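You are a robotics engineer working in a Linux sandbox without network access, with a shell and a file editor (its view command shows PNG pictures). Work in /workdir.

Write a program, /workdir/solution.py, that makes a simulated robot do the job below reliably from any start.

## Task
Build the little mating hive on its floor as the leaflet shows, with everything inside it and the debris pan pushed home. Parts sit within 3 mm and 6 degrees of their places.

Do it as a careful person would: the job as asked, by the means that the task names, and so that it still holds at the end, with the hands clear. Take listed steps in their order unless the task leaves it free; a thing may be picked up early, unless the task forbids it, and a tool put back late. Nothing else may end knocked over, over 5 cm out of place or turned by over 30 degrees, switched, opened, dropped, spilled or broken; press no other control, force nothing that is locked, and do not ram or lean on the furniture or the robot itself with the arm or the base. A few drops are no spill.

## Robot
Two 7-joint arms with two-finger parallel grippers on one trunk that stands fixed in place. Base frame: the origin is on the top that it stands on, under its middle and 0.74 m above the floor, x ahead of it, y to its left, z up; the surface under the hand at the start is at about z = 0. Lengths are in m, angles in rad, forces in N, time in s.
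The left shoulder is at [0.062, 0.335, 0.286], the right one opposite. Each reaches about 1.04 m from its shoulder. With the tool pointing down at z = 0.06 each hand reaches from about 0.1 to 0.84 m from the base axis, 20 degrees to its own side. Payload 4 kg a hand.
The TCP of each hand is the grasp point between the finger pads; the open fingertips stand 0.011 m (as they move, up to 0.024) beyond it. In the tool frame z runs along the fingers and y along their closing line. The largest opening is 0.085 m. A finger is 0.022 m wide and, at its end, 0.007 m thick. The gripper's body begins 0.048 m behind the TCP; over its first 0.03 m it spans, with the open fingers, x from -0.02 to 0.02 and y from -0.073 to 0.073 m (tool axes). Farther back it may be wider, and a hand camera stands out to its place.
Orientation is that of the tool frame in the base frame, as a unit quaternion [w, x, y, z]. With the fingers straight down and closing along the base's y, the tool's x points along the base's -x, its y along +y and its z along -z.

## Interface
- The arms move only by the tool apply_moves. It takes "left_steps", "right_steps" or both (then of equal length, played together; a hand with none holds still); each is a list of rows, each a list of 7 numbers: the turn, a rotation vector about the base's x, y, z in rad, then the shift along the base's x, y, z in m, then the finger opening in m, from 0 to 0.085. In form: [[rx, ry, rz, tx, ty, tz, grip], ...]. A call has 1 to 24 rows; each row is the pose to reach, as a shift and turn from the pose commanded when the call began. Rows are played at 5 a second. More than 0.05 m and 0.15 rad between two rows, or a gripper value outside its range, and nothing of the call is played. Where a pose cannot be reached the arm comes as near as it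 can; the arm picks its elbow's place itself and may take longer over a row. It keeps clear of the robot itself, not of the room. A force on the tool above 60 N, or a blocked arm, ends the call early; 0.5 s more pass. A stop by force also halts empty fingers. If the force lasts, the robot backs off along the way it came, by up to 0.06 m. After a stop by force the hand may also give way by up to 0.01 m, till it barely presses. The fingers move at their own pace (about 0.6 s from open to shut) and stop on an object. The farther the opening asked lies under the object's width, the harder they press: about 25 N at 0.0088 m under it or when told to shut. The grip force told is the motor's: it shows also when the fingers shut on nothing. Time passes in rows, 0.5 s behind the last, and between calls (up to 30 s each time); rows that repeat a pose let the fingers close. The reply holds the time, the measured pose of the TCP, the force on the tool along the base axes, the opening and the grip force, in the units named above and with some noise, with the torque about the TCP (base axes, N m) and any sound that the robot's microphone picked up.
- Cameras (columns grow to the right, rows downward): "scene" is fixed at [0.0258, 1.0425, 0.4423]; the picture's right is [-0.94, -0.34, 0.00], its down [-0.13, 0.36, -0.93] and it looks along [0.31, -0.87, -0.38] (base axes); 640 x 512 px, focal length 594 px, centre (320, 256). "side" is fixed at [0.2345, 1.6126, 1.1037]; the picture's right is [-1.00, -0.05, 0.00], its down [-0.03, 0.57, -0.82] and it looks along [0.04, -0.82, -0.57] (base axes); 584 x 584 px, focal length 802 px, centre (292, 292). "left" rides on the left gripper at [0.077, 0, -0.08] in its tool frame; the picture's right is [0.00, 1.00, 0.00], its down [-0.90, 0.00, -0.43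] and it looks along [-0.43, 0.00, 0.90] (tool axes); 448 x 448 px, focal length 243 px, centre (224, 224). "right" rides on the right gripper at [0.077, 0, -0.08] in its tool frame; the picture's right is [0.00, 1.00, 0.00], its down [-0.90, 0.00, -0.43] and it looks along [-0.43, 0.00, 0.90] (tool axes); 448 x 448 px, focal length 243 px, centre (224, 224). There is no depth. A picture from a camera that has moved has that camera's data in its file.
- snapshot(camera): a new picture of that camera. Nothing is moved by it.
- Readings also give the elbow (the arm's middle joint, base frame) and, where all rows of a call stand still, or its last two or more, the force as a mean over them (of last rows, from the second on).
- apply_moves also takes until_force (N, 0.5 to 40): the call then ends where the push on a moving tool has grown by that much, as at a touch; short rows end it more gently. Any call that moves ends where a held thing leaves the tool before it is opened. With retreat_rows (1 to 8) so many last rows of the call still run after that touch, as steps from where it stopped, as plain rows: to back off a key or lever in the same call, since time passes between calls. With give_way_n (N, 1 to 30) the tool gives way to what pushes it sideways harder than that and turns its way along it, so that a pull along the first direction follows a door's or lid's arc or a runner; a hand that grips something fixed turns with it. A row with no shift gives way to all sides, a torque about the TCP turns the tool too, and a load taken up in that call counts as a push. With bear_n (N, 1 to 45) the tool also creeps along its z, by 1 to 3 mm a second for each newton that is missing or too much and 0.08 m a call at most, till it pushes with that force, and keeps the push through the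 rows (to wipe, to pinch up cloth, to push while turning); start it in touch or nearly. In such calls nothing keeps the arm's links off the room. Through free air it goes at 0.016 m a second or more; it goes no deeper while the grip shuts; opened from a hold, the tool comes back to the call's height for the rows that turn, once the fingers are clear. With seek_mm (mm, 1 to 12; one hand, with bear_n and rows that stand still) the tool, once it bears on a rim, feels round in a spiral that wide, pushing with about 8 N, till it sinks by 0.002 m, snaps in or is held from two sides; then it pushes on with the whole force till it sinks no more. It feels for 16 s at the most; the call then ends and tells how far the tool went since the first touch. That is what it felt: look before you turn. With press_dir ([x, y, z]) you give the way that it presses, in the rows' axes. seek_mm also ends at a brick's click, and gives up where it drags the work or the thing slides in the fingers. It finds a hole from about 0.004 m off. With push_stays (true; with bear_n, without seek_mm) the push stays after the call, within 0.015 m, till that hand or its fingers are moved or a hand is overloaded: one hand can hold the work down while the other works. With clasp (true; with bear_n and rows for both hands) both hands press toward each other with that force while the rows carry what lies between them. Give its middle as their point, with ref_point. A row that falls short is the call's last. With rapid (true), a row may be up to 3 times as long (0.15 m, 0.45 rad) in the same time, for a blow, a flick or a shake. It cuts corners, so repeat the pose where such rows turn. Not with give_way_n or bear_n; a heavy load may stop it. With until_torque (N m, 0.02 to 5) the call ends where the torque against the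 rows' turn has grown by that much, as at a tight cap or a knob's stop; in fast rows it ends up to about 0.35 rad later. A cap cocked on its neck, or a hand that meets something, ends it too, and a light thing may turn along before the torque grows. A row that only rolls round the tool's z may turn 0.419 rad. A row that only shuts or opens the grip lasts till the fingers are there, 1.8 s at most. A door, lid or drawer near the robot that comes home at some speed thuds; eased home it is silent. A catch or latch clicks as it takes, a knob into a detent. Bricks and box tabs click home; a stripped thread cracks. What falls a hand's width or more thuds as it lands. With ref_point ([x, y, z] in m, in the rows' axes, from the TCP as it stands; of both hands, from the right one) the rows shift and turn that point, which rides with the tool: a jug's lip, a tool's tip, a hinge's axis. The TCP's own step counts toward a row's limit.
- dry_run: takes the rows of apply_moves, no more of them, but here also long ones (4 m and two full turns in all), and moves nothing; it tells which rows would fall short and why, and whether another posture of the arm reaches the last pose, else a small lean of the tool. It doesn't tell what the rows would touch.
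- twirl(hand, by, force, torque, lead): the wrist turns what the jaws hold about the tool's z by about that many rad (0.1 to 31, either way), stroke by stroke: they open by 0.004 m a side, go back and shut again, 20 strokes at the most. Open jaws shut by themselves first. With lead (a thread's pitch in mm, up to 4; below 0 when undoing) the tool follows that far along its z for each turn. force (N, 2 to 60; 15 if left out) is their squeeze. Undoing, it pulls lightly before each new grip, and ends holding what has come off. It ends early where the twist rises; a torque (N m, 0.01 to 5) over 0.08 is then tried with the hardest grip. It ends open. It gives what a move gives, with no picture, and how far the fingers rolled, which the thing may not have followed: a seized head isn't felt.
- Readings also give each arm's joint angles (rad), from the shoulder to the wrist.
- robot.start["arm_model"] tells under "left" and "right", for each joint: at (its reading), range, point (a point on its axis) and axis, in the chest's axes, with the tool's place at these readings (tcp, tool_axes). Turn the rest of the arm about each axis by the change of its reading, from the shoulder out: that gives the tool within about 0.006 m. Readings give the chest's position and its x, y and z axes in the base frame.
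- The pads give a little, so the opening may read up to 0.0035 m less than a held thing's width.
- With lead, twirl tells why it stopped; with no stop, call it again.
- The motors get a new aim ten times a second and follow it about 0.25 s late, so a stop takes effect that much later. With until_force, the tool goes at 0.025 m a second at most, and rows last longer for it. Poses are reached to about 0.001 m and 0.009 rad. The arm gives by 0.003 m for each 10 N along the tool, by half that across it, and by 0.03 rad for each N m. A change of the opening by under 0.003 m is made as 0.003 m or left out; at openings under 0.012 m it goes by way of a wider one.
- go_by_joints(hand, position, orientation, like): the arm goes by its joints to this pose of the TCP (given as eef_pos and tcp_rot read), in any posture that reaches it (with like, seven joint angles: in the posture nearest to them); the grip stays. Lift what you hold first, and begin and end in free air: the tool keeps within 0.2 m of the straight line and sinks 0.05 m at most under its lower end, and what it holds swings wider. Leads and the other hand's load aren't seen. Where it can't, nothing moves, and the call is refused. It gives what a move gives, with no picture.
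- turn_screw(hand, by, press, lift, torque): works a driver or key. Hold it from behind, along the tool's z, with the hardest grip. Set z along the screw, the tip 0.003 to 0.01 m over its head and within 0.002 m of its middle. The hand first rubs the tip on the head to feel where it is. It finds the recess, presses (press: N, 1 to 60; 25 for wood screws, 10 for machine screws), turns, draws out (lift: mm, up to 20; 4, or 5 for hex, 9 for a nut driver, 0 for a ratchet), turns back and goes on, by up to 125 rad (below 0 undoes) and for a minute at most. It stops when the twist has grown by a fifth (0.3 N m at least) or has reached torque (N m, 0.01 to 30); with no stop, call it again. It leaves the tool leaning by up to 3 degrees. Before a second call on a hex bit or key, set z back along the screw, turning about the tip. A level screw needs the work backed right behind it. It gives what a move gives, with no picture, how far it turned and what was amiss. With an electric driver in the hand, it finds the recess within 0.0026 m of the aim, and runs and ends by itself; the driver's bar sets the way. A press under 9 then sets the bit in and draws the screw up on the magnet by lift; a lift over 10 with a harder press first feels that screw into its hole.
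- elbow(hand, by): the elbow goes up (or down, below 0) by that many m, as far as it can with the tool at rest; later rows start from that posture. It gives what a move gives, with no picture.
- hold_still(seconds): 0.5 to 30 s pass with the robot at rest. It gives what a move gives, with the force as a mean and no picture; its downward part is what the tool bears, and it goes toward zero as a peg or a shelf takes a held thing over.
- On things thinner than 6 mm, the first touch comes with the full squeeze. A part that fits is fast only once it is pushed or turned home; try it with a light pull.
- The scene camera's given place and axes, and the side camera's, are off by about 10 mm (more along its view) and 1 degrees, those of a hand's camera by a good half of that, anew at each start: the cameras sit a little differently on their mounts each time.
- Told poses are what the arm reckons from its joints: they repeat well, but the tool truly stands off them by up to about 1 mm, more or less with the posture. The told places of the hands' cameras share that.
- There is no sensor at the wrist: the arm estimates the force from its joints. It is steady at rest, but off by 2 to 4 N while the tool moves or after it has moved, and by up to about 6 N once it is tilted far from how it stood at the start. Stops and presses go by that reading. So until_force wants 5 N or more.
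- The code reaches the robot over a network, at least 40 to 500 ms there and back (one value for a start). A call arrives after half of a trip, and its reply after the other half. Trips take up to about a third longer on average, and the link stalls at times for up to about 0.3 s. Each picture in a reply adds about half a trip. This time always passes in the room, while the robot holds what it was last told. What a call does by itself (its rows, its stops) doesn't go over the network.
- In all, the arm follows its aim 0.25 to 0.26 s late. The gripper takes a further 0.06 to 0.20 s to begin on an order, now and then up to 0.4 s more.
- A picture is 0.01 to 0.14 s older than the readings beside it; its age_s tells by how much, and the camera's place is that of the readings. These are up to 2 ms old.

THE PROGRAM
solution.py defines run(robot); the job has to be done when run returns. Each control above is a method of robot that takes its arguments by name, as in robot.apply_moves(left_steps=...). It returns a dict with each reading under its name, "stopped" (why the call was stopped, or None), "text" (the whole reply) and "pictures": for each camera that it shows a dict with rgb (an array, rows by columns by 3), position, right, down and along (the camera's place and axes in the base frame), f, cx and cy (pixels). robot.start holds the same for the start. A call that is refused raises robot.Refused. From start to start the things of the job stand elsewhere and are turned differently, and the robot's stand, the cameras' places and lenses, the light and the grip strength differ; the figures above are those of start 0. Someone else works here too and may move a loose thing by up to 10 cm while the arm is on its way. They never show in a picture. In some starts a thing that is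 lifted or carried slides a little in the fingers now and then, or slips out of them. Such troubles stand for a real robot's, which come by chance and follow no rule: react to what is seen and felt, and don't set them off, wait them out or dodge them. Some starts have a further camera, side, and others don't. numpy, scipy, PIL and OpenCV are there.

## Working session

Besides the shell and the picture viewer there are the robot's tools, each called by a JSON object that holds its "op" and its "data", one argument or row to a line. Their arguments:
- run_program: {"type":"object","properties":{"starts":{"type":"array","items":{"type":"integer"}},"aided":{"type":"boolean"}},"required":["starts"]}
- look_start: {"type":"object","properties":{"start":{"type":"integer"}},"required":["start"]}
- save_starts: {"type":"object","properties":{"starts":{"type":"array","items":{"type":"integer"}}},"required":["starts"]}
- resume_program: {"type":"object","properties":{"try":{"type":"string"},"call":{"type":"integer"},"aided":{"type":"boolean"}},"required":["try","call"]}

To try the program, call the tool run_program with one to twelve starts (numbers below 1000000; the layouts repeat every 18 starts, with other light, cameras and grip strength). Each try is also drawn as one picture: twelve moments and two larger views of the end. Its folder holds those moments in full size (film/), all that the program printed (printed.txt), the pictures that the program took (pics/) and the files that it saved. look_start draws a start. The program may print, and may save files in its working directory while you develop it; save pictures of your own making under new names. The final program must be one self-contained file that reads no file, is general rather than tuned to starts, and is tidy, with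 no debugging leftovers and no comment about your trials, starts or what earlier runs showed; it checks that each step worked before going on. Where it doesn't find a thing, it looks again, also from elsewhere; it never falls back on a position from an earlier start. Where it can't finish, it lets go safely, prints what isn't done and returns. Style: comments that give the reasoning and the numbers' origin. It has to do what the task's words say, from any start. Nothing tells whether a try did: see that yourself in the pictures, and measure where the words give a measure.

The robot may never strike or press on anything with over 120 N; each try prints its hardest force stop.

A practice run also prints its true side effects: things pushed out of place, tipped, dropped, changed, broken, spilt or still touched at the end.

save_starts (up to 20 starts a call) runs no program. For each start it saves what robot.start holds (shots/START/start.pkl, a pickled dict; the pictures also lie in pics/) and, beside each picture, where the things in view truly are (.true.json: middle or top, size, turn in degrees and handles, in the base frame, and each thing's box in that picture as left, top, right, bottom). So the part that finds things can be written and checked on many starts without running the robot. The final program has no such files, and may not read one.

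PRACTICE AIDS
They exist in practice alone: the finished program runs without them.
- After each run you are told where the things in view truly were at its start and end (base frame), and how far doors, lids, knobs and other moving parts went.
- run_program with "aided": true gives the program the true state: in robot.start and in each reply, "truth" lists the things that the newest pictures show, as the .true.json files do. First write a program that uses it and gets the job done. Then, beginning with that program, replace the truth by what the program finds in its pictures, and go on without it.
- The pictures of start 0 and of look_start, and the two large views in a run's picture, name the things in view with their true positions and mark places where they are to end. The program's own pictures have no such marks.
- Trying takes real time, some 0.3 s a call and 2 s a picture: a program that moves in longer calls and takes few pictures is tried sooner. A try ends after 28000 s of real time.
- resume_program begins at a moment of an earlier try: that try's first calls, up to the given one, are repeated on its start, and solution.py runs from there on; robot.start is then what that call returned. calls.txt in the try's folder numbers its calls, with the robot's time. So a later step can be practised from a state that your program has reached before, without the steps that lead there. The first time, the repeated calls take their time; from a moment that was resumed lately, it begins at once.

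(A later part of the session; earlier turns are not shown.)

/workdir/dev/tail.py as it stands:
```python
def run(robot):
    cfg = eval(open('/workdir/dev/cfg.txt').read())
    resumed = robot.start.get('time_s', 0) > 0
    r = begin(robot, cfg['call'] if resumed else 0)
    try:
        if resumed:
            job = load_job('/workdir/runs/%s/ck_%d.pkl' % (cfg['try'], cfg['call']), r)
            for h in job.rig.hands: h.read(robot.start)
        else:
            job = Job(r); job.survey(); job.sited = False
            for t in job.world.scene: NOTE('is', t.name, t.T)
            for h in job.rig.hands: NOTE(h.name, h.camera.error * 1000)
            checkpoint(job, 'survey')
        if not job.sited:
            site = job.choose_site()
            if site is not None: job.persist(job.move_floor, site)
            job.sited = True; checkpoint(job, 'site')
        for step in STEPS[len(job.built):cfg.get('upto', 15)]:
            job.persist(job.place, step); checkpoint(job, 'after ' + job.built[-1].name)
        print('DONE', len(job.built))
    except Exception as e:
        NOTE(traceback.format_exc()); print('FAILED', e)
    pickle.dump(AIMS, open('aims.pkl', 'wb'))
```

```bash
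cd /workdir && cat src/i_job.py
```

```text
# ----------------------------------------------------------------------------
# The job.
# ----------------------------------------------------------------------------
DOWN = np.diag([-1.0, 1, -1])
# In the jaws a thing lies flat against the pads, but may slide and turn between them.
IN_JAWS = np.array([0.004, 0.08, 0.008, 4 * MM, 0.6 * MM, 4 * MM])
# A part on the hive may sit a little askew or high.
ON_HIVE = np.array([0.02, 0.02, 0.03, 2 * MM, 2 * MM, 3 * MM])


# A part in its place keeps within the play of its grooves or pegs.
SEATED = np.array([0.005, 0.005, 0.005, 0.5 * MM, 0.5 * MM, 0.5 * MM])
IN_RACK = np.array([0.02, 0.02, 0.02, 2 * MM, 2 * MM, 0.5 * MM])
# How far under a thing's width the jaws are sent: 10 mm gives the full grip.
SQUEEZE = {CANDY: 3 * MM}
WITNESSED = END_WALL, ENTRANCE_WALL, SIDE_WALL, CROWN, ROOF
# The things that stand safely on the bare table.
STABLE = FLOOR, PAN, FEEDER, CANDY, BLOCK, CROWN, ROOF
# Till the walls are found the arms keep between their own columns, and within 0.75 m.
CAGE = Shape(mirrored(box(900, (400, 900), (0, 1500), PLAIN), 1) + box((750, 900), 400, (0, 1500), PLAIN), spacing=1.0)


def slab(height):
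    """Stands for whatever hasn't been seen yet."""
    return Thing("unseen", Shape(box(1500, 1500, (0, height), PLAIN), spacing=1.0), np.eye(4))


class Job:
    def __init__(self, robot):
        self.world = World()
        self.rig = Rig(robot, self.world)
        self.floor = self.world.floor
        self.built = []

    # ---- Looking round ----

    def survey(self):
        """Find everything, and learn the cameras' mounts from it."""
        world, rig = self.world, self.rig
        # Till the table has been seen, the hands stay high and the limbs over 200 mm.
        world.scene = [slab(200)]
        views = []
        for hand in rig.hands:
            rig.line(hand, shifted(hand.T, EZ * max(0, 0.42 - hand.T[2, 3])), 0.04, WIDE)
        # The hand that is farthest over on the other's side goes first.
        order = sorted(rig.hands, key=lambda h: h.T[1, 3] * np.sign(h.arm.shoulder[1]))
        for hand in order:
            posture = hand.arm.solve(pose((0.33, 0.2 * np.sign(hand.arm.shoulder[1]), 0.45), DOWN), 0)[0][0]
            rig.travel(hand, np.r_[posture[:6], 2.4 * np.sign(hand.q[6])])
        for hand in order:
            start = hand.q
            for quarter in range(4):
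                rig.swing(hand, start - quarter * np.pi / 2 * np.sign(start[6]) * np.eye(7)[6])
                views.append(rig.picture(hand))
            hand.camera.learn_table(views[-4:])
        world.scene = []
        world.find(world.room, views)
        large = [world.floor, world.wall_rack, world.frame_rack, world.crown, world.pan, world.roof]
        for thing in large:
            world.guess(thing, views)
        self.calibrate(views, (8, 7, 6, 5, 4, 3, 2, 2, 1.5))
        for thing in [world.room] + large:
            if thing in world.scene and not world.confirm(thing, views):
                world.forget(thing)
        self.search([world.room, *large, world.feeder, world.candy, world.block, world.cell], views, [world.stand])
        # Close and slanting views of the floor fix the mounts along their lines of sight.
        corners = carry(self.floor.T, FLOOR.balls[:12, :3])
        for hand in order:
            for side in 1, -1:
                wanted = unit(EZ + side * 0.7 * EY)
                views.append(rig.look(corners, 0.27, [hand], lambda directions: 3 * (1 - directions @ wanted)))
        views = [view for view in views if view]
        self.calibrate(views, (4, 3, 2, 1.5, 1.5, 1.5))
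        for thing in world.crown, *world.side_walls:
            world.orient(thing, views, world.scene)

    def calibrate(self, views, reaches):
        parts = [thing for thing in self.world.scene if thing.shape in GRASPS]
        free = {thing.on or thing: standing(10 * MM, 0.1) for thing in parts}
        free.update({thing: standing(0.5 * MM, 0.01) for thing in parts if thing.on})
        fit(views, self.world.scene, free, reaches, True, parts)
        for view in views:
            view.camera.doubt = 2 * MM
            view.mask_robot()

    def search(self, things, views, optional=(), near=None):
        """Find these things in the views, looking further where the table has been seen worst."""
        world, rig = self.world, self.rig
        places = np.mgrid[-0.3:1.15:0.04, -1:1:0.04, 0.02:1].reshape(3, -1).T
        for _ in range(12):
            for thing in [*things, *optional]:
                if thing not in world.scene and views:
                    world.find(thing, views, near)
            missing = [thing for thing in things if thing not in world.scene]
            spots = places[world.on_table(places[:, :2], 0.04)]
            spots = spots[room_from_things(np.c_[spots + 0.03 * EZ, 0 * spots[:, 0]][:, None], world.scene) > 0.03]
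            spots = spots[room_from_balls(np.c_[spots, 0 * spots[:, 0]][:, None], np.vstack([POLE_BALLS] + [h.column() for h in rig.hands])) > 0.01]
            seen = np.zeros(len(spots))
            for view in views:
                points = carry(inverse(view.T), spots)
                seen += view.visible(points, world.scene) * (0.6 / np.linalg.norm(points, axis=1)) ** 2
            need = np.exp(-seen) * (1 if near is None else np.exp(-np.linalg.norm(spots - near[0], axis=1) ** 2 / near[1] ** 2))
            if not missing:
                return
            apart_squared = ((spots[:, None] - spots) ** 2).sum(2)
            middle = (np.exp(-apart_squared / 0.15 ** 2) @ need).argmax()
            patch = spots[np.argsort(apart_squared[middle] / need)[:12]]
            unseen = [slab(150)] + [Thing("unseen walls", CAGE, np.eye(4))] * (world.room not in world.scene)
            world.scene += unseen
            view = rig.look(patch + 0.15 * EZ, 0.25)
            world.scene = world.scene[:-len(unseen)]
            views += [view] if view else []
            places = places if view else places[np.linalg.norm(places - spots[middle], axis=1) > 0.15]
        raise Trouble("not found: " + ", ".join(thing.name for thing in missing))

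    # ---- Choosing where to build ----

    def unplaced(self, shape):
        return [thing for thing in self.world.things if thing.shape is shape and thing not in self.built]

    def takes(self, part, at=None):
        return {hand: takings(self.rig, hand, part, part.T if at is None else at) for hand in self.rig.hands}

    def rehearse(self, site, takes, limit):
        """What all the steps would cost with the floor at this site, as far as the limit."""
        poses = [(thing, thing.on, thing.at) for thing in self.world.things]
        self.floor.T, total, left = site, 0, list(takes)
        for step in STEPS:
            part = next(part for part in left if part.shape is step.shape)
            left.remove(part)
            transfer = best_transfer(self.rig, part, step.ways(site), takes[part])
            if transfer is None:
                # A part can be set down and taken afresh, if only some grasp brings it to its seat.
                possible = any(givings(self.rig, hand, part, step.ways(site), GRASPS[part.shape]) for hand in self.rig.hands)
                total += 12 if possible and part.shape in STABLE else 40 if possible else np.inf
            else:
                total += min(transfer.cost, 12)
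            part.on, part.at = self.floor, step.seat
            if total > limit:
                break
        for thing, thing.on, thing.at in poses:
            pass
        return total

    def choose_site(self):
        """Leave the floor where it is if the job can be done there, else move it to free table.

        It needs room all round, and 150 mm before the slot for the pan and the hand that brings it.
        """
        world, rig = self.world, self.rig
        parts = [thing for thing in world.things if thing.shape in GRASPS and thing is not self.floor]
        takes = {part: self.takes(part) for part in parts}
        pan_way = [chain((x, -0.075, 0.008), (x, -0.19, 0.008), 0.012) for x in (-0.05, 0, 0.05)]
        hands_over = [(0, -0.215, 0.02, 0.01), (0, -0.215, 0.11, 0.03), (-0.13, 0, 0.13, 0.03)]
        balls = np.vstack([FLOOR.balls[:40] * [1, 1, 1, 0], *pan_way, hands_over])
        others = [thing for thing in world.scene if thing not in (self.floor, world.pan)]
        poses, costs = free_places(rig, self.floor, balls, others, 0.05, 24)
        clear = room_from_things(placed(poses, FLOOR.balls), [world.pan], table=False) > 0.01
        here = self.floor.T
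        # Moving the floor is reckoned as dear as setting a part down on the way.
        best, chosen = np.inf, None
        if len(poses) and np.array_equal(poses[0], here):
            best = self.rehearse(here, takes, np.inf) - 8
        NOTE("site here", here, best, len(poses))
        floor_takes = self.takes(self.floor)
        for site in spread_out(poses[clear], costs[clear], 8):
            if best < 22:
                break
            transfer = best_transfer(rig, self.floor, [set_down(site)], floor_takes)
            total = np.inf if transfer is None else transfer.cost + self.rehearse(site, takes, best - transfer.cost)
            NOTE("site", site, transfer and transfer.cost, total)
            if total < best:
                best, chosen = total, site
        if best == np.inf:
            raise Trouble("no place on the table has room to build in")
        return chosen

    # ---- Taking ----

    def locate(self, hand, part):
        """Bring the part's pose, and its neighbours', up to date from the hand's camera."""
        world = self.world
        views = [self.rig.picture(hand)]
        base = part.on or part
        if not world.find(base, views, (base.middle(), MOVED), True):
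            raise Trouble(f"the {base.name} isn't where it was")
        if part.on:
            fit(views, world.scene, {base: standing(MM, 0.01), part: IN_RACK})
            if part.shape is SIDE_WALL:
                world.orient(part, views, world.scene)
            edges, colours, length = support(views, world.scene, [part])
            NOTE("racked", part.name, part.T, edges, colours, length)
        world.refresh(views, part.middle(), [base])

    def take(self, part, transfer):
        """Pick the part up.  It is looked at twice on the way down, in case it has been moved."""
        rig, hand, grasp, plan = self.rig, transfer.hand, transfer.grasp, transfer.take
        NOTE("TAKE", part.name, hand.name, "lean", np.degrees(np.arccos(-grasp.tool[2, 2])), grasp.tool[:3, 3] * 1000, "open", plan.opening * 1000, "cost", transfer.cost)
        planned = part.T
        on_part = inverse(planned) @ plan.way[0] @ grasp.tool
        top = (plan.way[-1] - plan.way[0])[2, 3]
        rig.make_way(hand, plan.postures)
        rig.travel(hand, plan.postures[-1])
        rig.jaws(hand, plan.opening)
        try:
            for height in (top, 0.04, 0):
                if rig.line(hand, shifted(part.T @ on_part, EZ * height), until_force=7):
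                    raise Trouble(f"the hand met something on its way to the {part.name}")
                if height:
                    self.locate(hand, part)
                    distance, angle = apart(part.T, planned)
                    if distance > 8 * MM or angle > 0.12:
                        raise Trouble(f"the {part.name} has moved")
            rig.jaws(hand, grasp.width - SQUEEZE.get(part.shape, 10 * MM))
            NOTE("gap", hand.gap * 1000, "of", grasp.width * 1000)
            hand.width = grasp.width
            if not hand.holds():
                rig.jaws(hand, plan.opening)
                raise Trouble(f"the jaws missed the {part.name}")
        except Trouble:
            rig.line(hand, shifted(hand.aim, EZ * max(0, (plan.way[-1] @ grasp.tool - hand.aim)[2, 3])))
            raise
        # The jaws have centred and squared the part; along the pads it is where it was seen.
        offset = inverse(hand.T) @ part.T @ grasp.tool
        self.origin = part.on, set_down(part.T)
        part.on, hand.load = hand, part
        part.at = nudge(np.r_[turn_of(offset), offset[:3, 3]] * [0, 1, 0, 1, 0, 1]) @ inverse(grasp.tool)
        start = hand.aim
        for height, row in (0.035, 0.007), (top, 0.02):
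            if rig.line(hand, shifted(start, EZ * height), row) or not hand.holds():
                raise Trouble(f"the {part.name} didn't come up")

    def held_fit(self, hand, ways):
        """The best way to bring what the hand holds, as it lies there, to the end of one of these ways."""
        grasp = Grasp(inverse(hand.load.at), hand.width)
        return givings(self.rig, hand, hand.load, ways, [grasp]).get(grasp)

    def let_go(self, hand, opening, carrier):
        """Open the jaws and go straight up; the part stays on the carrier (None: the table)."""
        part, hand.load = hand.load, None
        part.fix_to(carrier)
        self.rig.jaws(hand, opening)
        start = hand.aim
        self.rig.line(hand, shifted(start, EZ * 0.03), 0.008)
        self.rig.line(hand, shifted(start, EZ * 0.08))

    def put_down(self, hand, plan):
        """Set what the hand holds on the table."""
        rig, part = self.rig, hand.load
        rig.make_way(hand, plan.postures)
        rig.travel(hand, plan.postures[-1])
        self.measure(hand, [])
        goal = plan.way[0] @ inverse(part.at)
        if not rig.line(hand, shifted(goal, 6 * MM * EZ), until_force=8):
            rig.line(hand, shifted(goal, -MM * EZ), 1.5 * MM, until_force=6)
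        NOTE("put down at", part.T, hand.force)
        self.let_go(hand, plan.opening, None)
        part.T = plan.way[0]
        self.locate(hand, part)

    # ---- Fitting a part ----

    def measure(self, hand, riders, witness=None):
        """Fit the held part, and the floor with these parts on it, to new pictures."""
        world, part = self.world, hand.load
        views = [self.rig.picture(h) for h in (hand, witness) if h]
        free = {part: IN_JAWS}
        if riders:
            free.update({thing: SEATED for thing in riders}, **{})
            free[self.floor] = standing(2 * MM, 0.02)
        was, floor_was = part.at, self.floor.T
        spread = fit(views, world.scene, free, (5, 4, 3, 2, 1.5, 1.5))
        change = part.at @ inverse(was)
        NOTE("measure", part.name, "in jaws", np.r_[turn_of(change), change[:3, 3]] * 1000, "sd", np.sqrt(np.diag(spread[part])) * 1000, support(views, world.scene, [part]))
        if riders:
            NOTE("   floor", self.floor.T, (self.floor.T - floor_was)[:3, 3] * 1000, "sd", np.sqrt(np.diag(spread[self.floor])) * 1000, support(views, world.scene, riders))
            NOTE("   part on floor", inverse(self.floor.T) @ part.T)

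    def call_witness(self, hand, step, plan):
        """Bring the other hand's camera to where it sees the part and its seat from the side."""
        rig, part, other = self.rig, hand.load, self.rig.other(hand)
        corners = carry(part.T, part.shape.balls[:, :3])
        points = corners[np.argsort(corners[:, 2])[:12]]
        across = hand.T[:3, 1]
        keep_off = hand.arm.balls(plan.postures, WIDE, hand.load_balls()).reshape(-1, 4) + [0, 0, 0, 0.015]
        found = rig.aim_camera(points, 0.16 + part.shape.radius, [other], lambda d: 2 * (1 - abs(d @ across)), keep_off)
        return other if found else None

    def insert(self, hand, step, plan):
        """Bring the held part to its seat and let go of it."""
        rig, part = self.rig, hand.load
        end, mouth, hover, *free = inverse(self.floor.T) @ plan.way
        riders = family(self.floor, self.world.scene)

        def tool(at):
            return self.floor.T @ at @ inverse(part.at)

        rig.make_way(hand, plan.postures)
        rig.travel(hand, plan.postures[-1])
        self.measure(hand, riders)
        try:
            for at in (*free[::-1], hover):
                if rig.line(hand, tool(at), until_force=8):
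                    raise Trouble(f"the {part.name} met something on its way")
            witness = self.call_witness(hand, step, plan) if step.shape in WITNESSED else None
            inside = shifted(mouth, -step.out * min(3 * MM, (mouth - end)[:3, 3] @ step.out))
            for attempt in range(6):
                self.measure(hand, riders, witness)
                rig.line(hand, tool(hover), hold=2)
                NOTE("lined up", (inverse(tool(hover)) @ hand.T)[:3, 3] * 1000, inverse(self.floor.T) @ part.T)
                stopped = rig.line(hand, tool(inside), MM, until_force=6)
                NOTE("entered", stopped, inverse(self.floor.T) @ part.T, hand.force)
                if not stopped:
                    break
                rig.line(hand, tool(hover), 4 * MM)
            else:
                raise Trouble(f"the {part.name} won't go in")
            near = shifted(end, step.out * min(4 * MM, (inside - end)[:3, 3] @ step.out))
            stopped = rig.line(hand, tool(near), until_force=12)
            stopped = stopped or rig.line(hand, tool(shifted(end, -step.out * (0 if step.offsets[0, 2] and step.shape is not PAN else MM))), MM, until_force=7)
            NOTE("seated", stopped, inverse(self.floor.T) @ part.T, hand.force)
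            if (inverse(self.floor.T) @ part.T - end)[:3, 3] @ step.out > 2 * MM:
                raise Trouble(f"the {part.name} sticks")
        except Trouble:
            depth = (inverse(self.floor.T) @ part.T - hover)[:3, 3] @ step.out
            for at in [hover] * int(depth < 0) + free:
                rig.line(hand, tool(at))
            raise
        self.let_go(hand, plan.opening, self.floor)
        part.at = pose(step.seat[:3, 3], end[:3, :3])

    def check(self, hand, part):
        """See that the part, just let go, lies in its seat."""
        world, seat = self.world, part.at
        views = [self.rig.picture(hand)]
        free = {thing: SEATED for thing in family(self.floor, world.scene)}
        fit(views, world.scene, {**free, self.floor: standing(3 * MM, 0.03), part: ON_HIVE}, (5, 4, 3, 2, 1.5, 1.5))
        distance, angle = apart(part.at, seat)
        NOTE("CHECK", part.name, part.at, distance * 1000, np.degrees(angle), support(views, world.scene, [part]), "floor", self.floor.T, support(views, world.scene, [self.floor]))

    # ---- The whole ----

    def holder(self):
        return next((hand for hand in self.rig.hands if hand.load), None)

    def detour(self, part, takes, ways):
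        """A transfer to a free place on the table from which the part can go on along these ways."""
        rig, best, least = self.rig, None, np.inf
        others = [thing for thing in self.world.scene if thing is not part and thing.on is not part]
        poses, costs = free_places(rig, part, part.shape.balls[:30], others, 0.05, 8)
        for spot in spread_out(poses, costs, 12):
            first = best_transfer(rig, part, [set_down(spot)], takes)
            second = first and best_transfer(rig, part, ways, self.takes(part, spot))
            if second and first.cost + second.cost < least:
                best, least = first, first.cost + second.cost
        return best

    def fetch(self, shape, ways):
        """Take a part of this shape so that it can go along one of the ways; tells the hand."""
        parts = self.unplaced(shape)
        lost = [part.on or part for part in parts if part not in self.world.scene]
        if lost:
            self.search(lost, [], near=(lost[0].middle(), 0.25))
        takes = {part: self.takes(part) for part in parts}
        options = [(best_transfer(self.rig, part, ways, takes[part]), part) for part in parts]
        transfer, part = min(options, key=lambda option: option[0].cost if option[0] else np.inf)
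        if shape in STABLE and (transfer is None or transfer.cost > 12):
            transfer = self.detour(part, takes[part], ways) or transfer
        if transfer is None:
            raise Trouble(f"no hand can bring the {part.name} to its place")
        self.take(part, transfer)
        return transfer.hand

    def put_aside(self, hand, ways):
        """Set the held part where it can be taken afresh."""
        part = hand.load
        grasp = Grasp(inverse(part.at), hand.width)
        transfer = self.detour(part, {hand: {grasp: Fit(None, hand.q[None], 0, 0)}}, ways) if part.shape in STABLE else None
        if transfer is None:
            raise Trouble(f"the {part.name} can't be brought on as it is held")
        self.put_down(hand, transfer.give)

    def persist(self, action, *arguments):
        """Try a step again after each trouble, up to eight times."""
        for _ in range(3):
            try:
                return action(*arguments)
            except Trouble as trouble:
                last = trouble
                NOTE("TROUBLE", trouble)
                self.recover()
        raise last

    def recover(self):
        """If a held part has slipped out, it is to be looked for."""
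        hand = self.holder()
        if hand and not hand.holds():
            part, hand.load = hand.load, None
            part.fix_to(None)
            self.world.forget(part)

    def move_floor(self, site):
        hand = self.holder() or self.fetch(FLOOR, [set_down(site)])
        plan = self.held_fit(hand, [set_down(site)])
        if plan is None:
            return self.put_aside(hand, [set_down(site)])
        self.put_down(hand, plan)

    def place(self, step):
        hand = self.holder() or self.fetch(step.shape, step.ways(self.floor.T))
        part, plan = hand.load, self.held_fit(hand, step.ways(self.floor.T))
        if plan is None:
            self.put_aside(hand, step.ways(self.floor.T))
            raise Trouble(f"the {part.name} has to be taken afresh")
        self.insert(hand, step, plan)
        self.check(hand, part)
        self.built.append(part)
```

```bash
cd /workdir && cat dev/pics.py dev/off.py; ls runs/015_start17 runs/015_start17/pics; cat runs/015_start17/notes.txt | tail -30; cat /tmp/tail.py
```

```text
"""usage: pics.py run n1 n2 ... [-z x0,y0,x1,y1] [-s scale]  (call numbers of snapshots)"""
import sys,glob,cv2,numpy as np,pickle
a=sys.argv[1:]; run=a.pop(0); box=None; sc=1; cols=3
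for k in ('-z','-s','-c'):
    if k in a:
        i=a.index(k); v=a[i+1]; del a[i:i+2]
        if k=='-z': box=eval(v)
        elif k=='-s': sc=float(v)
        else: cols=int(v)
files=[f for f in sorted(glob.glob(f'/workdir/runs/{run}/pics/*.png')) if '/000_' not in f]
ns=[int(l.split()[0]) for l in open(f'/workdir/runs/{run}/calls.txt') if 'snapshot' in l][-len(files):]
ims=[]
for n in map(int,a):
    k=int(np.argmin(abs(np.array(ns)-n))); im=cv2.imread(files[k])
    if box: im=im[box[1]:box[3],box[0]:box[2]]
    im=cv2.resize(im,None,fx=sc,fy=sc,interpolation=cv2.INTER_CUBIC); im=(255*(im/255.)**0.75).astype(np.uint8)
    cv2.putText(im,str(ns[k]),(4,16),0,.55,(255,255,255),1); ims.append(im)
h,w=ims[0].shape[:2]; cols=min(cols,len(ims)); W=np.zeros((-(-len(ims)//cols)*(h+3),cols*(w+3),3),np.uint8)
for k,i in enumerate(ims): W[k//cols*(h+3):k//cols*(h+3)+h,k%cols*(w+3):k%cols*(w+3)+w]=i
cv2.imwrite('/tmp/s.png',W)
"""offline helpers on top of the src modules"""
import sys,glob,pickle,time,os
os.environ['OMP_NUM_THREADS']='1'
for f in sorted(glob.glob('/workdir/src/*.py')): exec(compile(open(f).read(),f,'exec'))
sys.path.insert(0,'/workdir/dev')
from layouts import things as true_things
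np.set_printoptions(precision=4,suppress=True,linewidth=200)
SH={'hive floor':(FLOOR,(16.5,0)),'debris pan':(PAN,(0,13.5)),'notched side wall':(SIDE_WALL,(0,0)),'entrance wall':(ENTRANCE_WALL,(0,0)),'end wall':(END_WALL,(0,0)),'wax frame':(FRAME,(0,0)),'queen excluder':(EXCLUDER,(0,0)),'feeder':(FEEDER,(0,0)),'bee candy':(CANDY,(0,0)),'crown board':(CROWN,(0,0)),'queen cell':(CELL,(0,0)),'entrance block':(BLOCK,(0,0)),'hive roof':(ROOF,(0,0))}
def from_truth(ts):
    out=[]
    for t in ts:
        sh,o=SH[t['name']]; z=t['foot_top_z'][0]
        out.append(Thing(t['name'],sh,flat(*t['centre'][:2],np.radians(t['yaw']),z)@pose((o[0]*MM,o[1]*MM,0))))
    return out
def overlay(v,scene,sc=2,box=None,mask=True,only=None):
    im=cv2.resize(v.rgb,None,fx=sc,fy=sc,interpolation=cv2.INTER_CUBIC); im=(255*(im/255.)**0.75).astype(np.uint8)
    if mask:
        m=cv2.resize((v.robot<9).astype(np.uint8),None,fx=sc,fy=sc,interpolation=cv2.INTER_NEAREST)
        im[(m-cv2.erode(m,np.ones((3,3))))>0]=(255,0,255)
    for t in (only or scene):
        e=v.edges_of(t,scene); p=v.pixels(carry(inverse(v.T)@t.T,e[:,:3]))
        for q in p: cv2.circle(im,tuple(int(round(x)) for x in (q+.5)*sc-.5),0 if sc<3 else 1,(0,255,255),-1)
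    if box: im=im[box[1]*sc:box[3]*sc,box[0]*sc:box[2]*sc]
    return im
def save(ims,cols=2,name='/tmp/s.png'):
    h=max(i.shape[0] for i in ims); w=max(i.shape[1] for i in ims); rows=(len(ims)+cols-1)//cols
    W=np.zeros((rows*(h+4),cols*(w+4),3),np.uint8)
    for k,i in enumerate(ims): y,x=(k//cols)*(h+4),(k%cols)*(w+4); W[y:y+i.shape[0],x:x+i.shape[1]]=i
    cv2.imwrite(name,W[...,::-1])
def old_views(path,layout,cams=None):
    st=pickle.load(open(f'/workdir/shots/{layout}/start.pkl','rb')); arms={h:Arm(st,h) for h in HANDS}
    cams=cams or {h:Camera() for h in HANDS}; out=[]
    for l in pickle.load(open(path,'rb')):
        balls=np.vstack([POLE_BALLS]+[arms[h].balls(np.array(l['last'][h+'_joint angles']),l['last'][h+'_finger_gap'])[0] for h in HANDS])
        v=View(l['pic'],cams[l['hand']],balls); v.tag=l['tag']; v.hand=l['hand']; v.truth=l.get('truth'); v.tool=pose(*l['pose']); out.append(v)
    return out,cams
def groups():
    wr=Thing('wall rack',WALL_RACK,np.eye(4)); fr=Thing('frame rack',FRAME_RACK,np.eye(4))
    return wr,fr
class FakeRobot:
    class Refused(Exception): pass
    def __init__(s,st): s.start=st
ROOMS={}
def true_world(L):
    W=World(); tr=from_truth(true_things(L)); used=[]
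    for t in W.things:
        c=[x for x in tr if x.shape is t.shape and x not in used]
        if c and t.on is None: t.T=c[0].T
    W.wall_rack.T=[x for x in tr if x.shape is ENTRANCE_WALL][0].T@flat(0,.066,z=-.008)
    W.frame_rack.T=[x for x in tr if x.shape is EXCLUDER][0].T@flat(-.069,0,z=-.008)
    W.scene=[t for t in W.things if t not in (W.table,W.stand,W.room,W.leaflet)]
    if os.path.exists('/workdir/dev/rooms.pkl'):
        r=pickle.load(open('/workdir/dev/rooms.pkl','rb')).get(L)
        if r is not None:
            W.room.T=r[0]; W.scene+=[W.room,W.leaflet]
            if r[1] is not None: W.stand.T=r[1]; W.scene.append(W.stand)
    return W,Rig(FakeRobot(pickle.load(open(f'/workdir/shots/{L}/start.pkl','rb'))),W)
class KinRobot:
    """kinematics only"""
    class Refused(Exception): pass
    def __init__(s,st):
        s.start=st; s.arms={h:Arm(st,h) for h in HANDS}; s.q={h:np.array(st[h+'_joint angles']) for h in HANDS}; s.gap={h:.085 for h in HANDS}; s.n=0; s.t=0; s.log=[]; s.width=lambda h:0
    def rep(s):
        r={'stopped':None}; s.n+=1
        for h in HANDS:
            T=s.arms[h].tool(s.q[h]); x,y,z,w=Rotation.from_matrix(T[:3,:3]).as_quat()
            r.update({h+'_eef_pos':T[:3,3].tolist(),h+'_tcp_rot':[w,x,y,z],h+'_joint angles':s.q[h].tolist(),h+'_finger_gap':s.gap[h],h+'_ft_force':[0,0,0],h+'_grasp_force':0})
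        return r
    def hold_still(s,seconds): s.t+=seconds; return s.rep()
    def go_by_joints(s,hand,position,orientation,like):
        s.t+=abs(s.q[hand]-like).max()/0.33; s.q[hand]=np.array(like); return s.rep()
    def apply_moves(s,left_steps=None,right_steps=None,**kw):
        for h,rows in zip(HANDS,(left_steps,right_steps)):
            if rows:
                T0=s.arms[h].tool(s.q[h]); s.t+=len(rows)/5+.5
                for r in rows:
                    g=pose(T0[:3,3]+r[3:6],turn(r[:3])@T0[:3,:3]); q,ok=s.arms[h].settle(s.q[h][None],g[None],10)
                    s.q[h]=q[0].clip(s.arms[h].low,s.arms[h].high); s.gap[h]=max(r[6],s.width(h))
        return s.rep()
def records(run):
    f=open(f'/workdir/runs/{run}/rec.pkl','rb'); out=[]
    while True:
        try: out.append(pickle.load(f))
        except EOFError: return out
def rec_views(run,cams=None):
    R=records(run); st=R[0][2]; arms={h:Arm(st,h) for h in HANDS}; cams=cams or {h:Camera() for h in HANDS}; out=[]; last=st
    files=[f for f in sorted(glob.glob(f'/workdir/runs/{run}/pics/*.png')) if '/000_' not in f]
    for n,(name,kw,rep) in enumerate(R):
        if name=='snapshot':
            h=kw['camera']
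            balls=np.vstack([POLE_BALLS]+[arms[k].balls(np.array(last[k+'_joint angles']),min(.085,last[k+'_finger_gap']))[0] for k in HANDS])
            pic=dict(rep['pictures'][h]); pic['rgb']=cv2.imread(files[len(out)])[...,::-1].copy()
            v=View(pic,cams[h],balls); v.hand=h; v.n=n; v.truth=rep.get('truth'); out.append(v)
            w,x,y,z=last[h+'_tcp_rot']; v.tool=pose(last[h+'_eef_pos'],Rotation.from_quat([x,y,z,w]).as_matrix())
        elif isinstance(rep,dict): last=rep
    return out,cams
def load_ck(run,n=None):
    fs=sorted(glob.glob(f'/workdir/runs/{run}/ck_*.pkl'),key=lambda f:int(f.split('_')[-1][:-4]))
    f=fs[-1] if n is None else f'/workdir/runs/{run}/ck_{n}.pkl'
    class U(pickle.Unpickler):
        def persistent_load(s,k): return None if k=='robot' else globals()[k]
    return U(open(f,'rb')).load()

import json
def pic_views(run,cams):
    out=[]
    for f in sorted(glob.glob(f'/workdir/runs/{run}/pics/*.png')):
        if '/000_' in f: continue
        p=json.load(open(f[:-3]+'json')); p['rgb']=cv2.imread(f)[...,::-1].copy(); h=f[:-4].split('_')[-1]
        T=pose(p['position'],np.array([p['right'],p['down'],p['along']]).T)@inverse(MOUNT)
        v=View(p,cams[h],placed(T,np.vstack([HAND_BALLS,finger_balls(.085)]))); v.hand=h; out.append(v)
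    return out
def rectify(v,T,u,w,ur,wr,sc=16,gamma=.6,grid=5):
    """plane through T's origin spanned by local axes u,w; ranges in mm"""
    a=np.arange(ur[0],ur[1],1/sc); b=np.arange(wr[1],wr[0],-1/sc)
    P=(a[None,:,None]*np.array(u)+b[:,None,None]*np.array(w))*MM
    im=look_up(v.rgb,v.pixels(carry(inverse(v.T)@T,P)),True).astype(float); im=(255*(im/np.percentile(im,97)).clip(0,1)**gamma).astype(np.uint8).copy()
    for x in range(int(np.ceil(ur[0])),ur[1]):
        p=int((x-ur[0])*sc); cv2.line(im,(p,0),(p,12 if x%grid==0 else 5),(0,255,255),1)
        if x%grid==0: cv2.putText(im,str(x),(p-8,24),0,.4,(0,255,255),1)
    for z in range(int(np.ceil(wr[0])),wr[1]):
        p=int((wr[1]-z)*sc); cv2.line(im,(0,p),(12 if z%grid==0 else 5,p),(0,255,255),1); cv2.line(im,(im.shape[1]-6,p),(im.shape[1],p),(0,255,255),1)
        if z%grid==0: cv2.putText(im,str(z),(14,p+4),0,.4,(0,255,255),1)
    return im
runs/015_start17:
calls.txt
ck_100.pkl
film
film.png
notes.txt
pics
printed.txt
rec.pkl
solution.py

runs/015_start17/pics:
094_left.json
094_left.png
098_left.json
098_left.png
114_left.json
114_left.png
118_left.json
118_left.png
121_left.json
121_left.png
125_left.json
125_left.png
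[77] [('hive floor', [0.18, 0.061, 0.067], 72.0), ('debris pan', [0.275, 0.049, 0.017], 72.0)] [ 0.   0.6 -2.3] 
[78] -160
[78] [('hive floor', [0.18, 0.061, 0.067], 72.0), ('debris pan', [0.262, 0.053, 0.018], 72.0)] [-0.1  0.6 -1.4] 
[79] -140
[79] [('hive floor', [0.18, 0.061, 0.067], 72.0), ('debris pan', [0.243, 0.058, 0.018], 72.0)] [-0.2  2.8 -1.5] 
[80] -120
[80] [('hive floor', [0.18, 0.061, 0.067], 72.0), ('debris pan', [0.225, 0.064, 0.018], 72.0)] [-0.5  2.9  0.2] 
[81] -105
[81] [('hive floor', [0.18, 0.062, 0.067], 72.0), ('debris pan', [0.21, 0.069, 0.018], 73.0)] [-0.9  1.   0.6] 
[82] -98
[82] [('hive floor', [0.179, 0.062, 0.067], 72.0), ('debris pan', [0.205, 0.071, 0.018], 72.0)] [ 1.5  0.7 -0.9] 
[83] -95
[83] [('hive floor', [0.174, 0.064, 0.067], 72.0), ('debris pan', [0.2, 0.072, 0.018], 72.0)] [-1.8  1.6 -0.9] 
[84] -93
[84] [('hive floor', [0.172, 0.064, 0.067], 72.0), ('debris pan', [0.199, 0.073, 0.018], 72.0)] [-1.   1.6  0.3] 
[85] -91
[85] [('hive floor', [0.171, 0.064, 0.067], 72.0), ('debris pan', [0.197, 0.073, 0.018], 72.0)] [0.1 1.9 0.1] 
[86] -89
[86] [('hive floor', [0.17, 0.065, 0.067], 72.0), ('debris pan', [0.196, 0.073, 0.018], 72.0)] [ 1.1  1.5 -0.1] 
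[87] -87
[87] [('hive floor', [0.168, 0.065, 0.067], 72.0), ('debris pan', [0.194, 0.074, 0.018], 72.0)] [ 1.1  0.9 -0.2] 
[91] [('hive floor', [0.168, 0.065, 0.067], 72.0), ('debris pan', [0.194, 0.074, 0.018], 72.0)] [-1.7  0.7 -1.7] 
[100] CHECKPOINT x cpu 4 wall 64
def run(robot):
    r = begin(robot, 73)
    job = load_job('/workdir/runs/013_start17/ck_73.pkl', r); rig = job.rig; W = job.world
    for h in rig.hands: h.read(robot.start)
    h = rig.hands[0]; F = flat(.185, .0779, np.radians(72)); R = h.aim[:3, :3]
    def at(y, z): return pose(carry(F, np.array([0.0005, y, z]) * MM), R)
    def tr(): NOTE([(t['name'], t['centre'], t['yaw']) for t in r.truth if t['name'] in ('hive floor', 'debris pan')], h.force, r.last['text'][-200:] if 'sound' in r.last['text'] else '')
    rig.line(h, at(-180, 100), grip=.005); rig.line(h, at(-180, 37)); rig.picture(h); tr()
    for y in (-160, -140, -120, -105, -98, -95, -93, -91, -89, -87):
        rig.line(h, at(y, 37), .003, hold=2); NOTE(y); tr()
    rig.line(h, at(-110, 37)); rig.line(h, at(-110, 120), grip=.085); rig.picture(h); tr()
    W.floor.T = F; W.pan.at = flat(0, -.002, 0, .004)
    for d in ((-.8, -1, .6), (.8, -1, .6), (0, -.1, 1)):
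        want = unit(F[:3, :3] @ np.array(d))
        rig.look(carry(F, np.array([[0, -.075, .03]])), .15, None, lambda ds: 30 * (1 - ds @ want))
    checkpoint(job, 'x')
```

View /workdir/start0/pics/000_side.png

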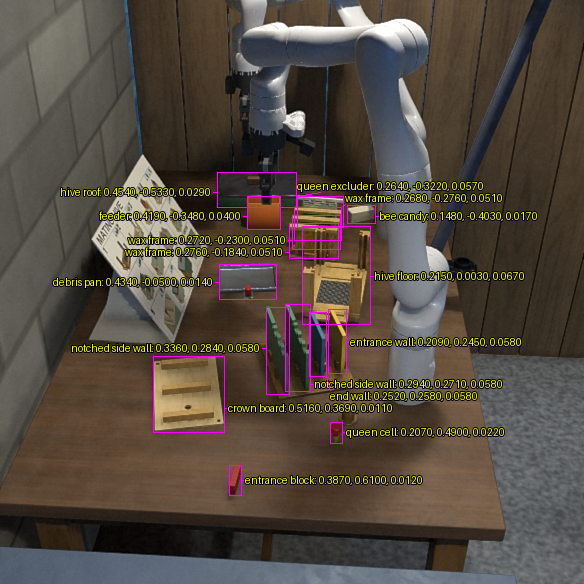

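```bash
cd /workdir && python3 -c "
import cv2,numpy as np
ims=[cv2.imread('runs/015_start17/pics/%s_left.png'%n) for n in ('114','118','121','125')]
ims=[(255*(cv2.resize(i,None,fx=1.5,fy=1.5,interpolation=cv2.INTER_CUBIC)/255.)**.7).astype(np.uint8) for i in ims]
cv2.imwrite('/tmp/s.png',np.vstack([np.hstack(ims[:2]),np.hstack(ims[2:])]))"; cat runs/015_start17/printed.txt | tail -30; cat shots/0/pics/*side.true.json | head -c 2500
```

```text
{"time_s": 0.0, "things": [{"name": "hive floor", "centre": [0.215, 0.003, 0.067], "size": [0.247, 0.134, 0.134], "yaw": -96.0, "tilt": 0, "foot_top_z": [0.0, 0.134], "box": [302, 226, 370, 324]}, {"name": "debris pan", "centre": [0.434, -0.05, 0.014], "size": [0.139, 0.137, 0.028], "yaw": -172.0, "tilt": 0, "foot_top_z": [0.0, 0.028], "box": [219, 264, 276, 299]}, {"name": "notched side wall", "centre": [0.294, 0.271, 0.058], "size": [0.177, 0.008, 0.1], "yaw": -73.0, "tilt": 0, "foot_top_z": [0.008, 0.108], "box": [285, 304, 310, 391]}, {"name": "notched side wall", "centre": [0.336, 0.284, 0.058], "size": [0.177, 0.008, 0.1], "yaw": -73.0, "tilt": 0, "foot_top_z": [0.008, 0.108], "box": [266, 307, 289, 394]}, {"name": "entrance wall", "centre": [0.209, 0.245, 0.058], "size": [0.097, 0.008, 0.1], "yaw": -73.0, "tilt": 0, "foot_top_z": [0.008, 0.108], "box": [328, 309, 346, 373]}, {"name": "end wall", "centre": [0.252, 0.258, 0.058], "size": [0.097, 0.008, 0.1], "yaw": -73.0, "tilt": 0, "foot_top_z": [0.008, 0.108], "box": [309, 312, 326, 376]}, {"name": "wax frame", "centre": [0.268, -0.276, 0.051], "size": [0.018, 0.124, 0.085], "yaw": -95.0, "tilt": 0, "foot_top_z": [0.008, 0.093], "box": [294, 207, 341, 240]}, {"name": "wax frame", "centre": [0.272, -0.23, 0.051], "size": [0.018, 0.124, 0.085], "yaw": -95.0, "tilt": 0, "foot_top_z":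 [0.008, 0.093], "box": [292, 215, 340, 249]}, {"name": "wax frame", "centre": [0.276, -0.184, 0.051], "size": [0.018, 0.124, 0.085], "yaw": -95.0, "tilt": 0, "foot_top_z": [0.008, 0.093], "box": [289, 223, 338, 258]}, {"name": "queen excluder", "centre": [0.264, -0.322, 0.057], "size": [0.006, 0.124, 0.098], "yaw": -95.0, "tilt": 0, "foot_top_z": [0.008, 0.106], "box": [297, 196, 343, 227]}, {"name": "feeder", "centre": [0.419, -0.348, 0.04], "size": [0.045, 0.09, 0.08], "yaw": -87.0, "tilt": 0, "foot_top_z": [0.0, 0.08], "box": [247, 196, 280, 229]}, {"name": "bee candy", "centre": [0.148, -0.403, 0.017], "size": [0.032, 0.072, 0.034], "yaw": 115.0, "tilt": 0, "foot_top_z": [0.0, 0.034], "box": [347, 205, 375, 223]}, {"name": "crown board", "centre": [0.516, 0.369, 0.011], "size": [0.214, 0.134, 0.022], "yaw": -78.0, "tilt": 0, "foot_top_z": [0.0, 0.022], "box": [153, 356, 224, 432]}, {"name": "queen cell", "centre": [0.207, 0.49, 0.022], "size": [0.022, 0.022, 0.043], "yaw": -45.0, "tilt": 0, "foot_top_z": [0.0, 0.043], "box": [330, 422, 342, 443]}, {"name": "entrance block", "centre": [0.387, 0.61, 0.012], "size": [0.01
```

View /tmp/s.png

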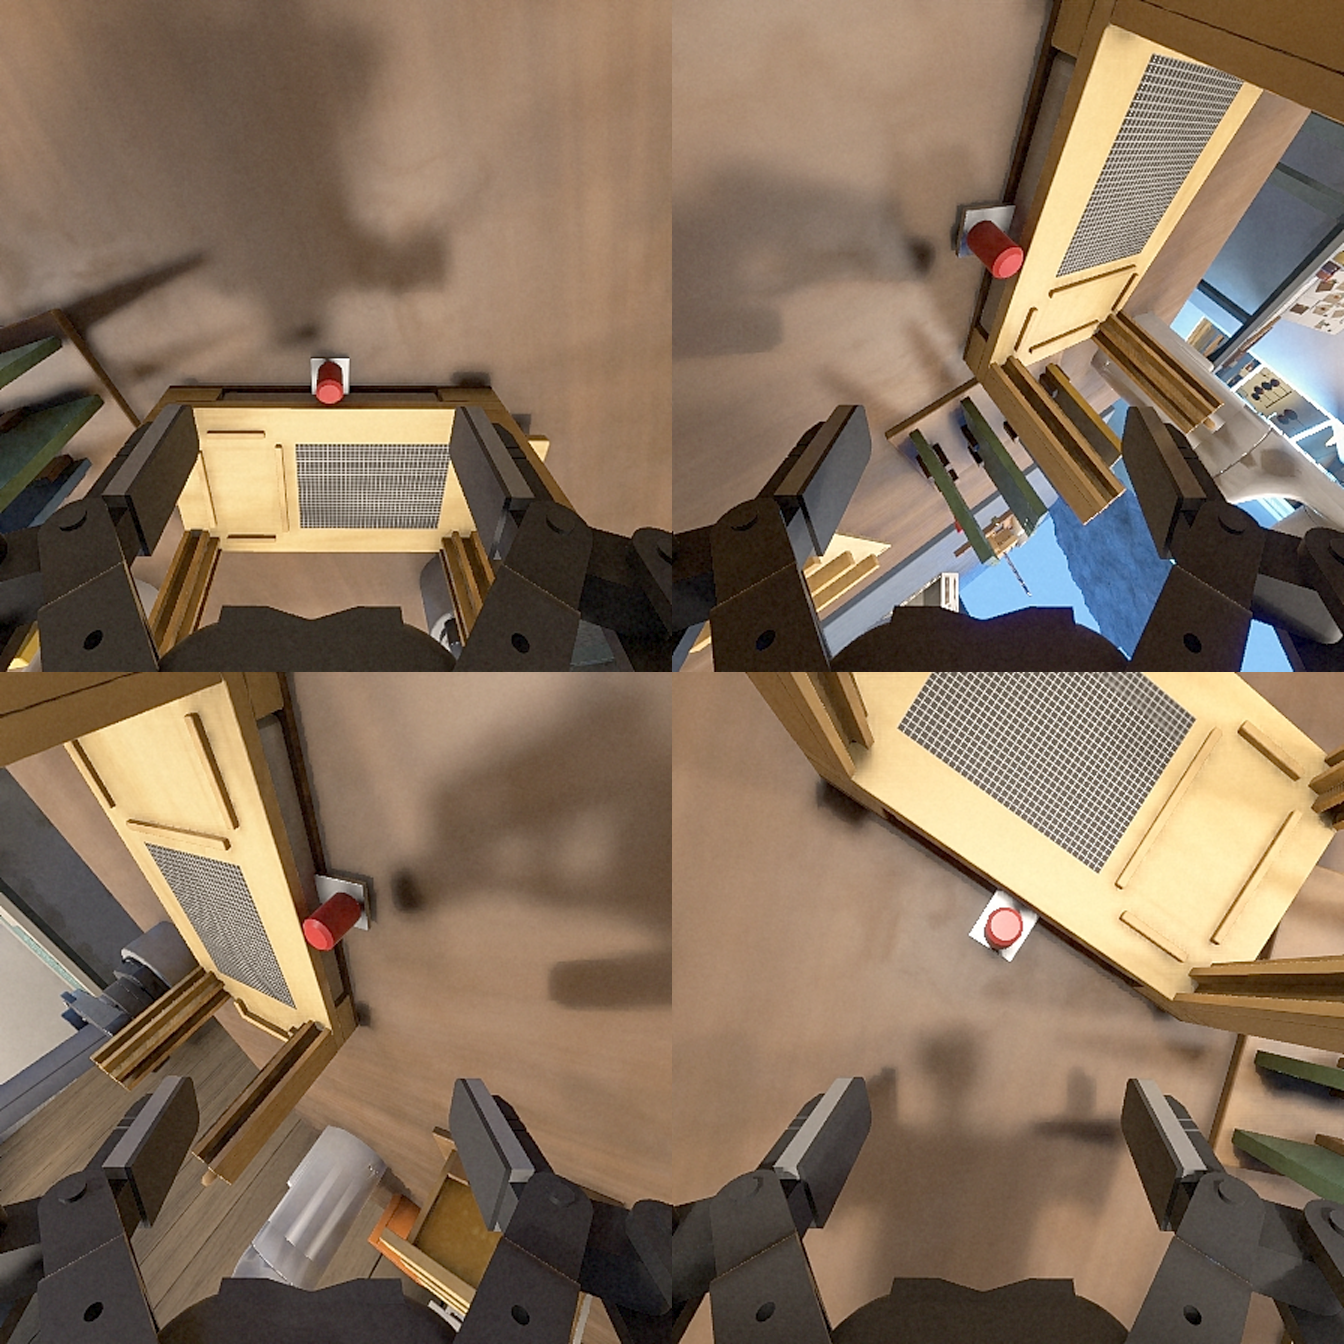

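```bash
cd /workdir && ls runs; ls /tmp/*.png pics | head -80
```

```text
002_start0
003_start0
004_start1
005_start0
005_start19
005_start9
006_start17
007_start17
008_start17
009_start18
009_start19
009_start20
009_start21
009_start22
009_start23
009_start24
009_start25
009_start26
010_start6
011_start1
011_start11
012_start1
012_start11
012_start3
013_start17
014_start17
015_start17
/tmp/a.png
/tmp/l0.png
/tmp/l1.png
/tmp/lay0.png
/tmp/lay1.png
/tmp/leaf0.png
/tmp/leaf1.png
/tmp/leaf2.png
/tmp/s.png
/tmp/s1.png
/tmp/s2.png
/tmp/sides0.png
/tmp/sides1.png

pics:
```

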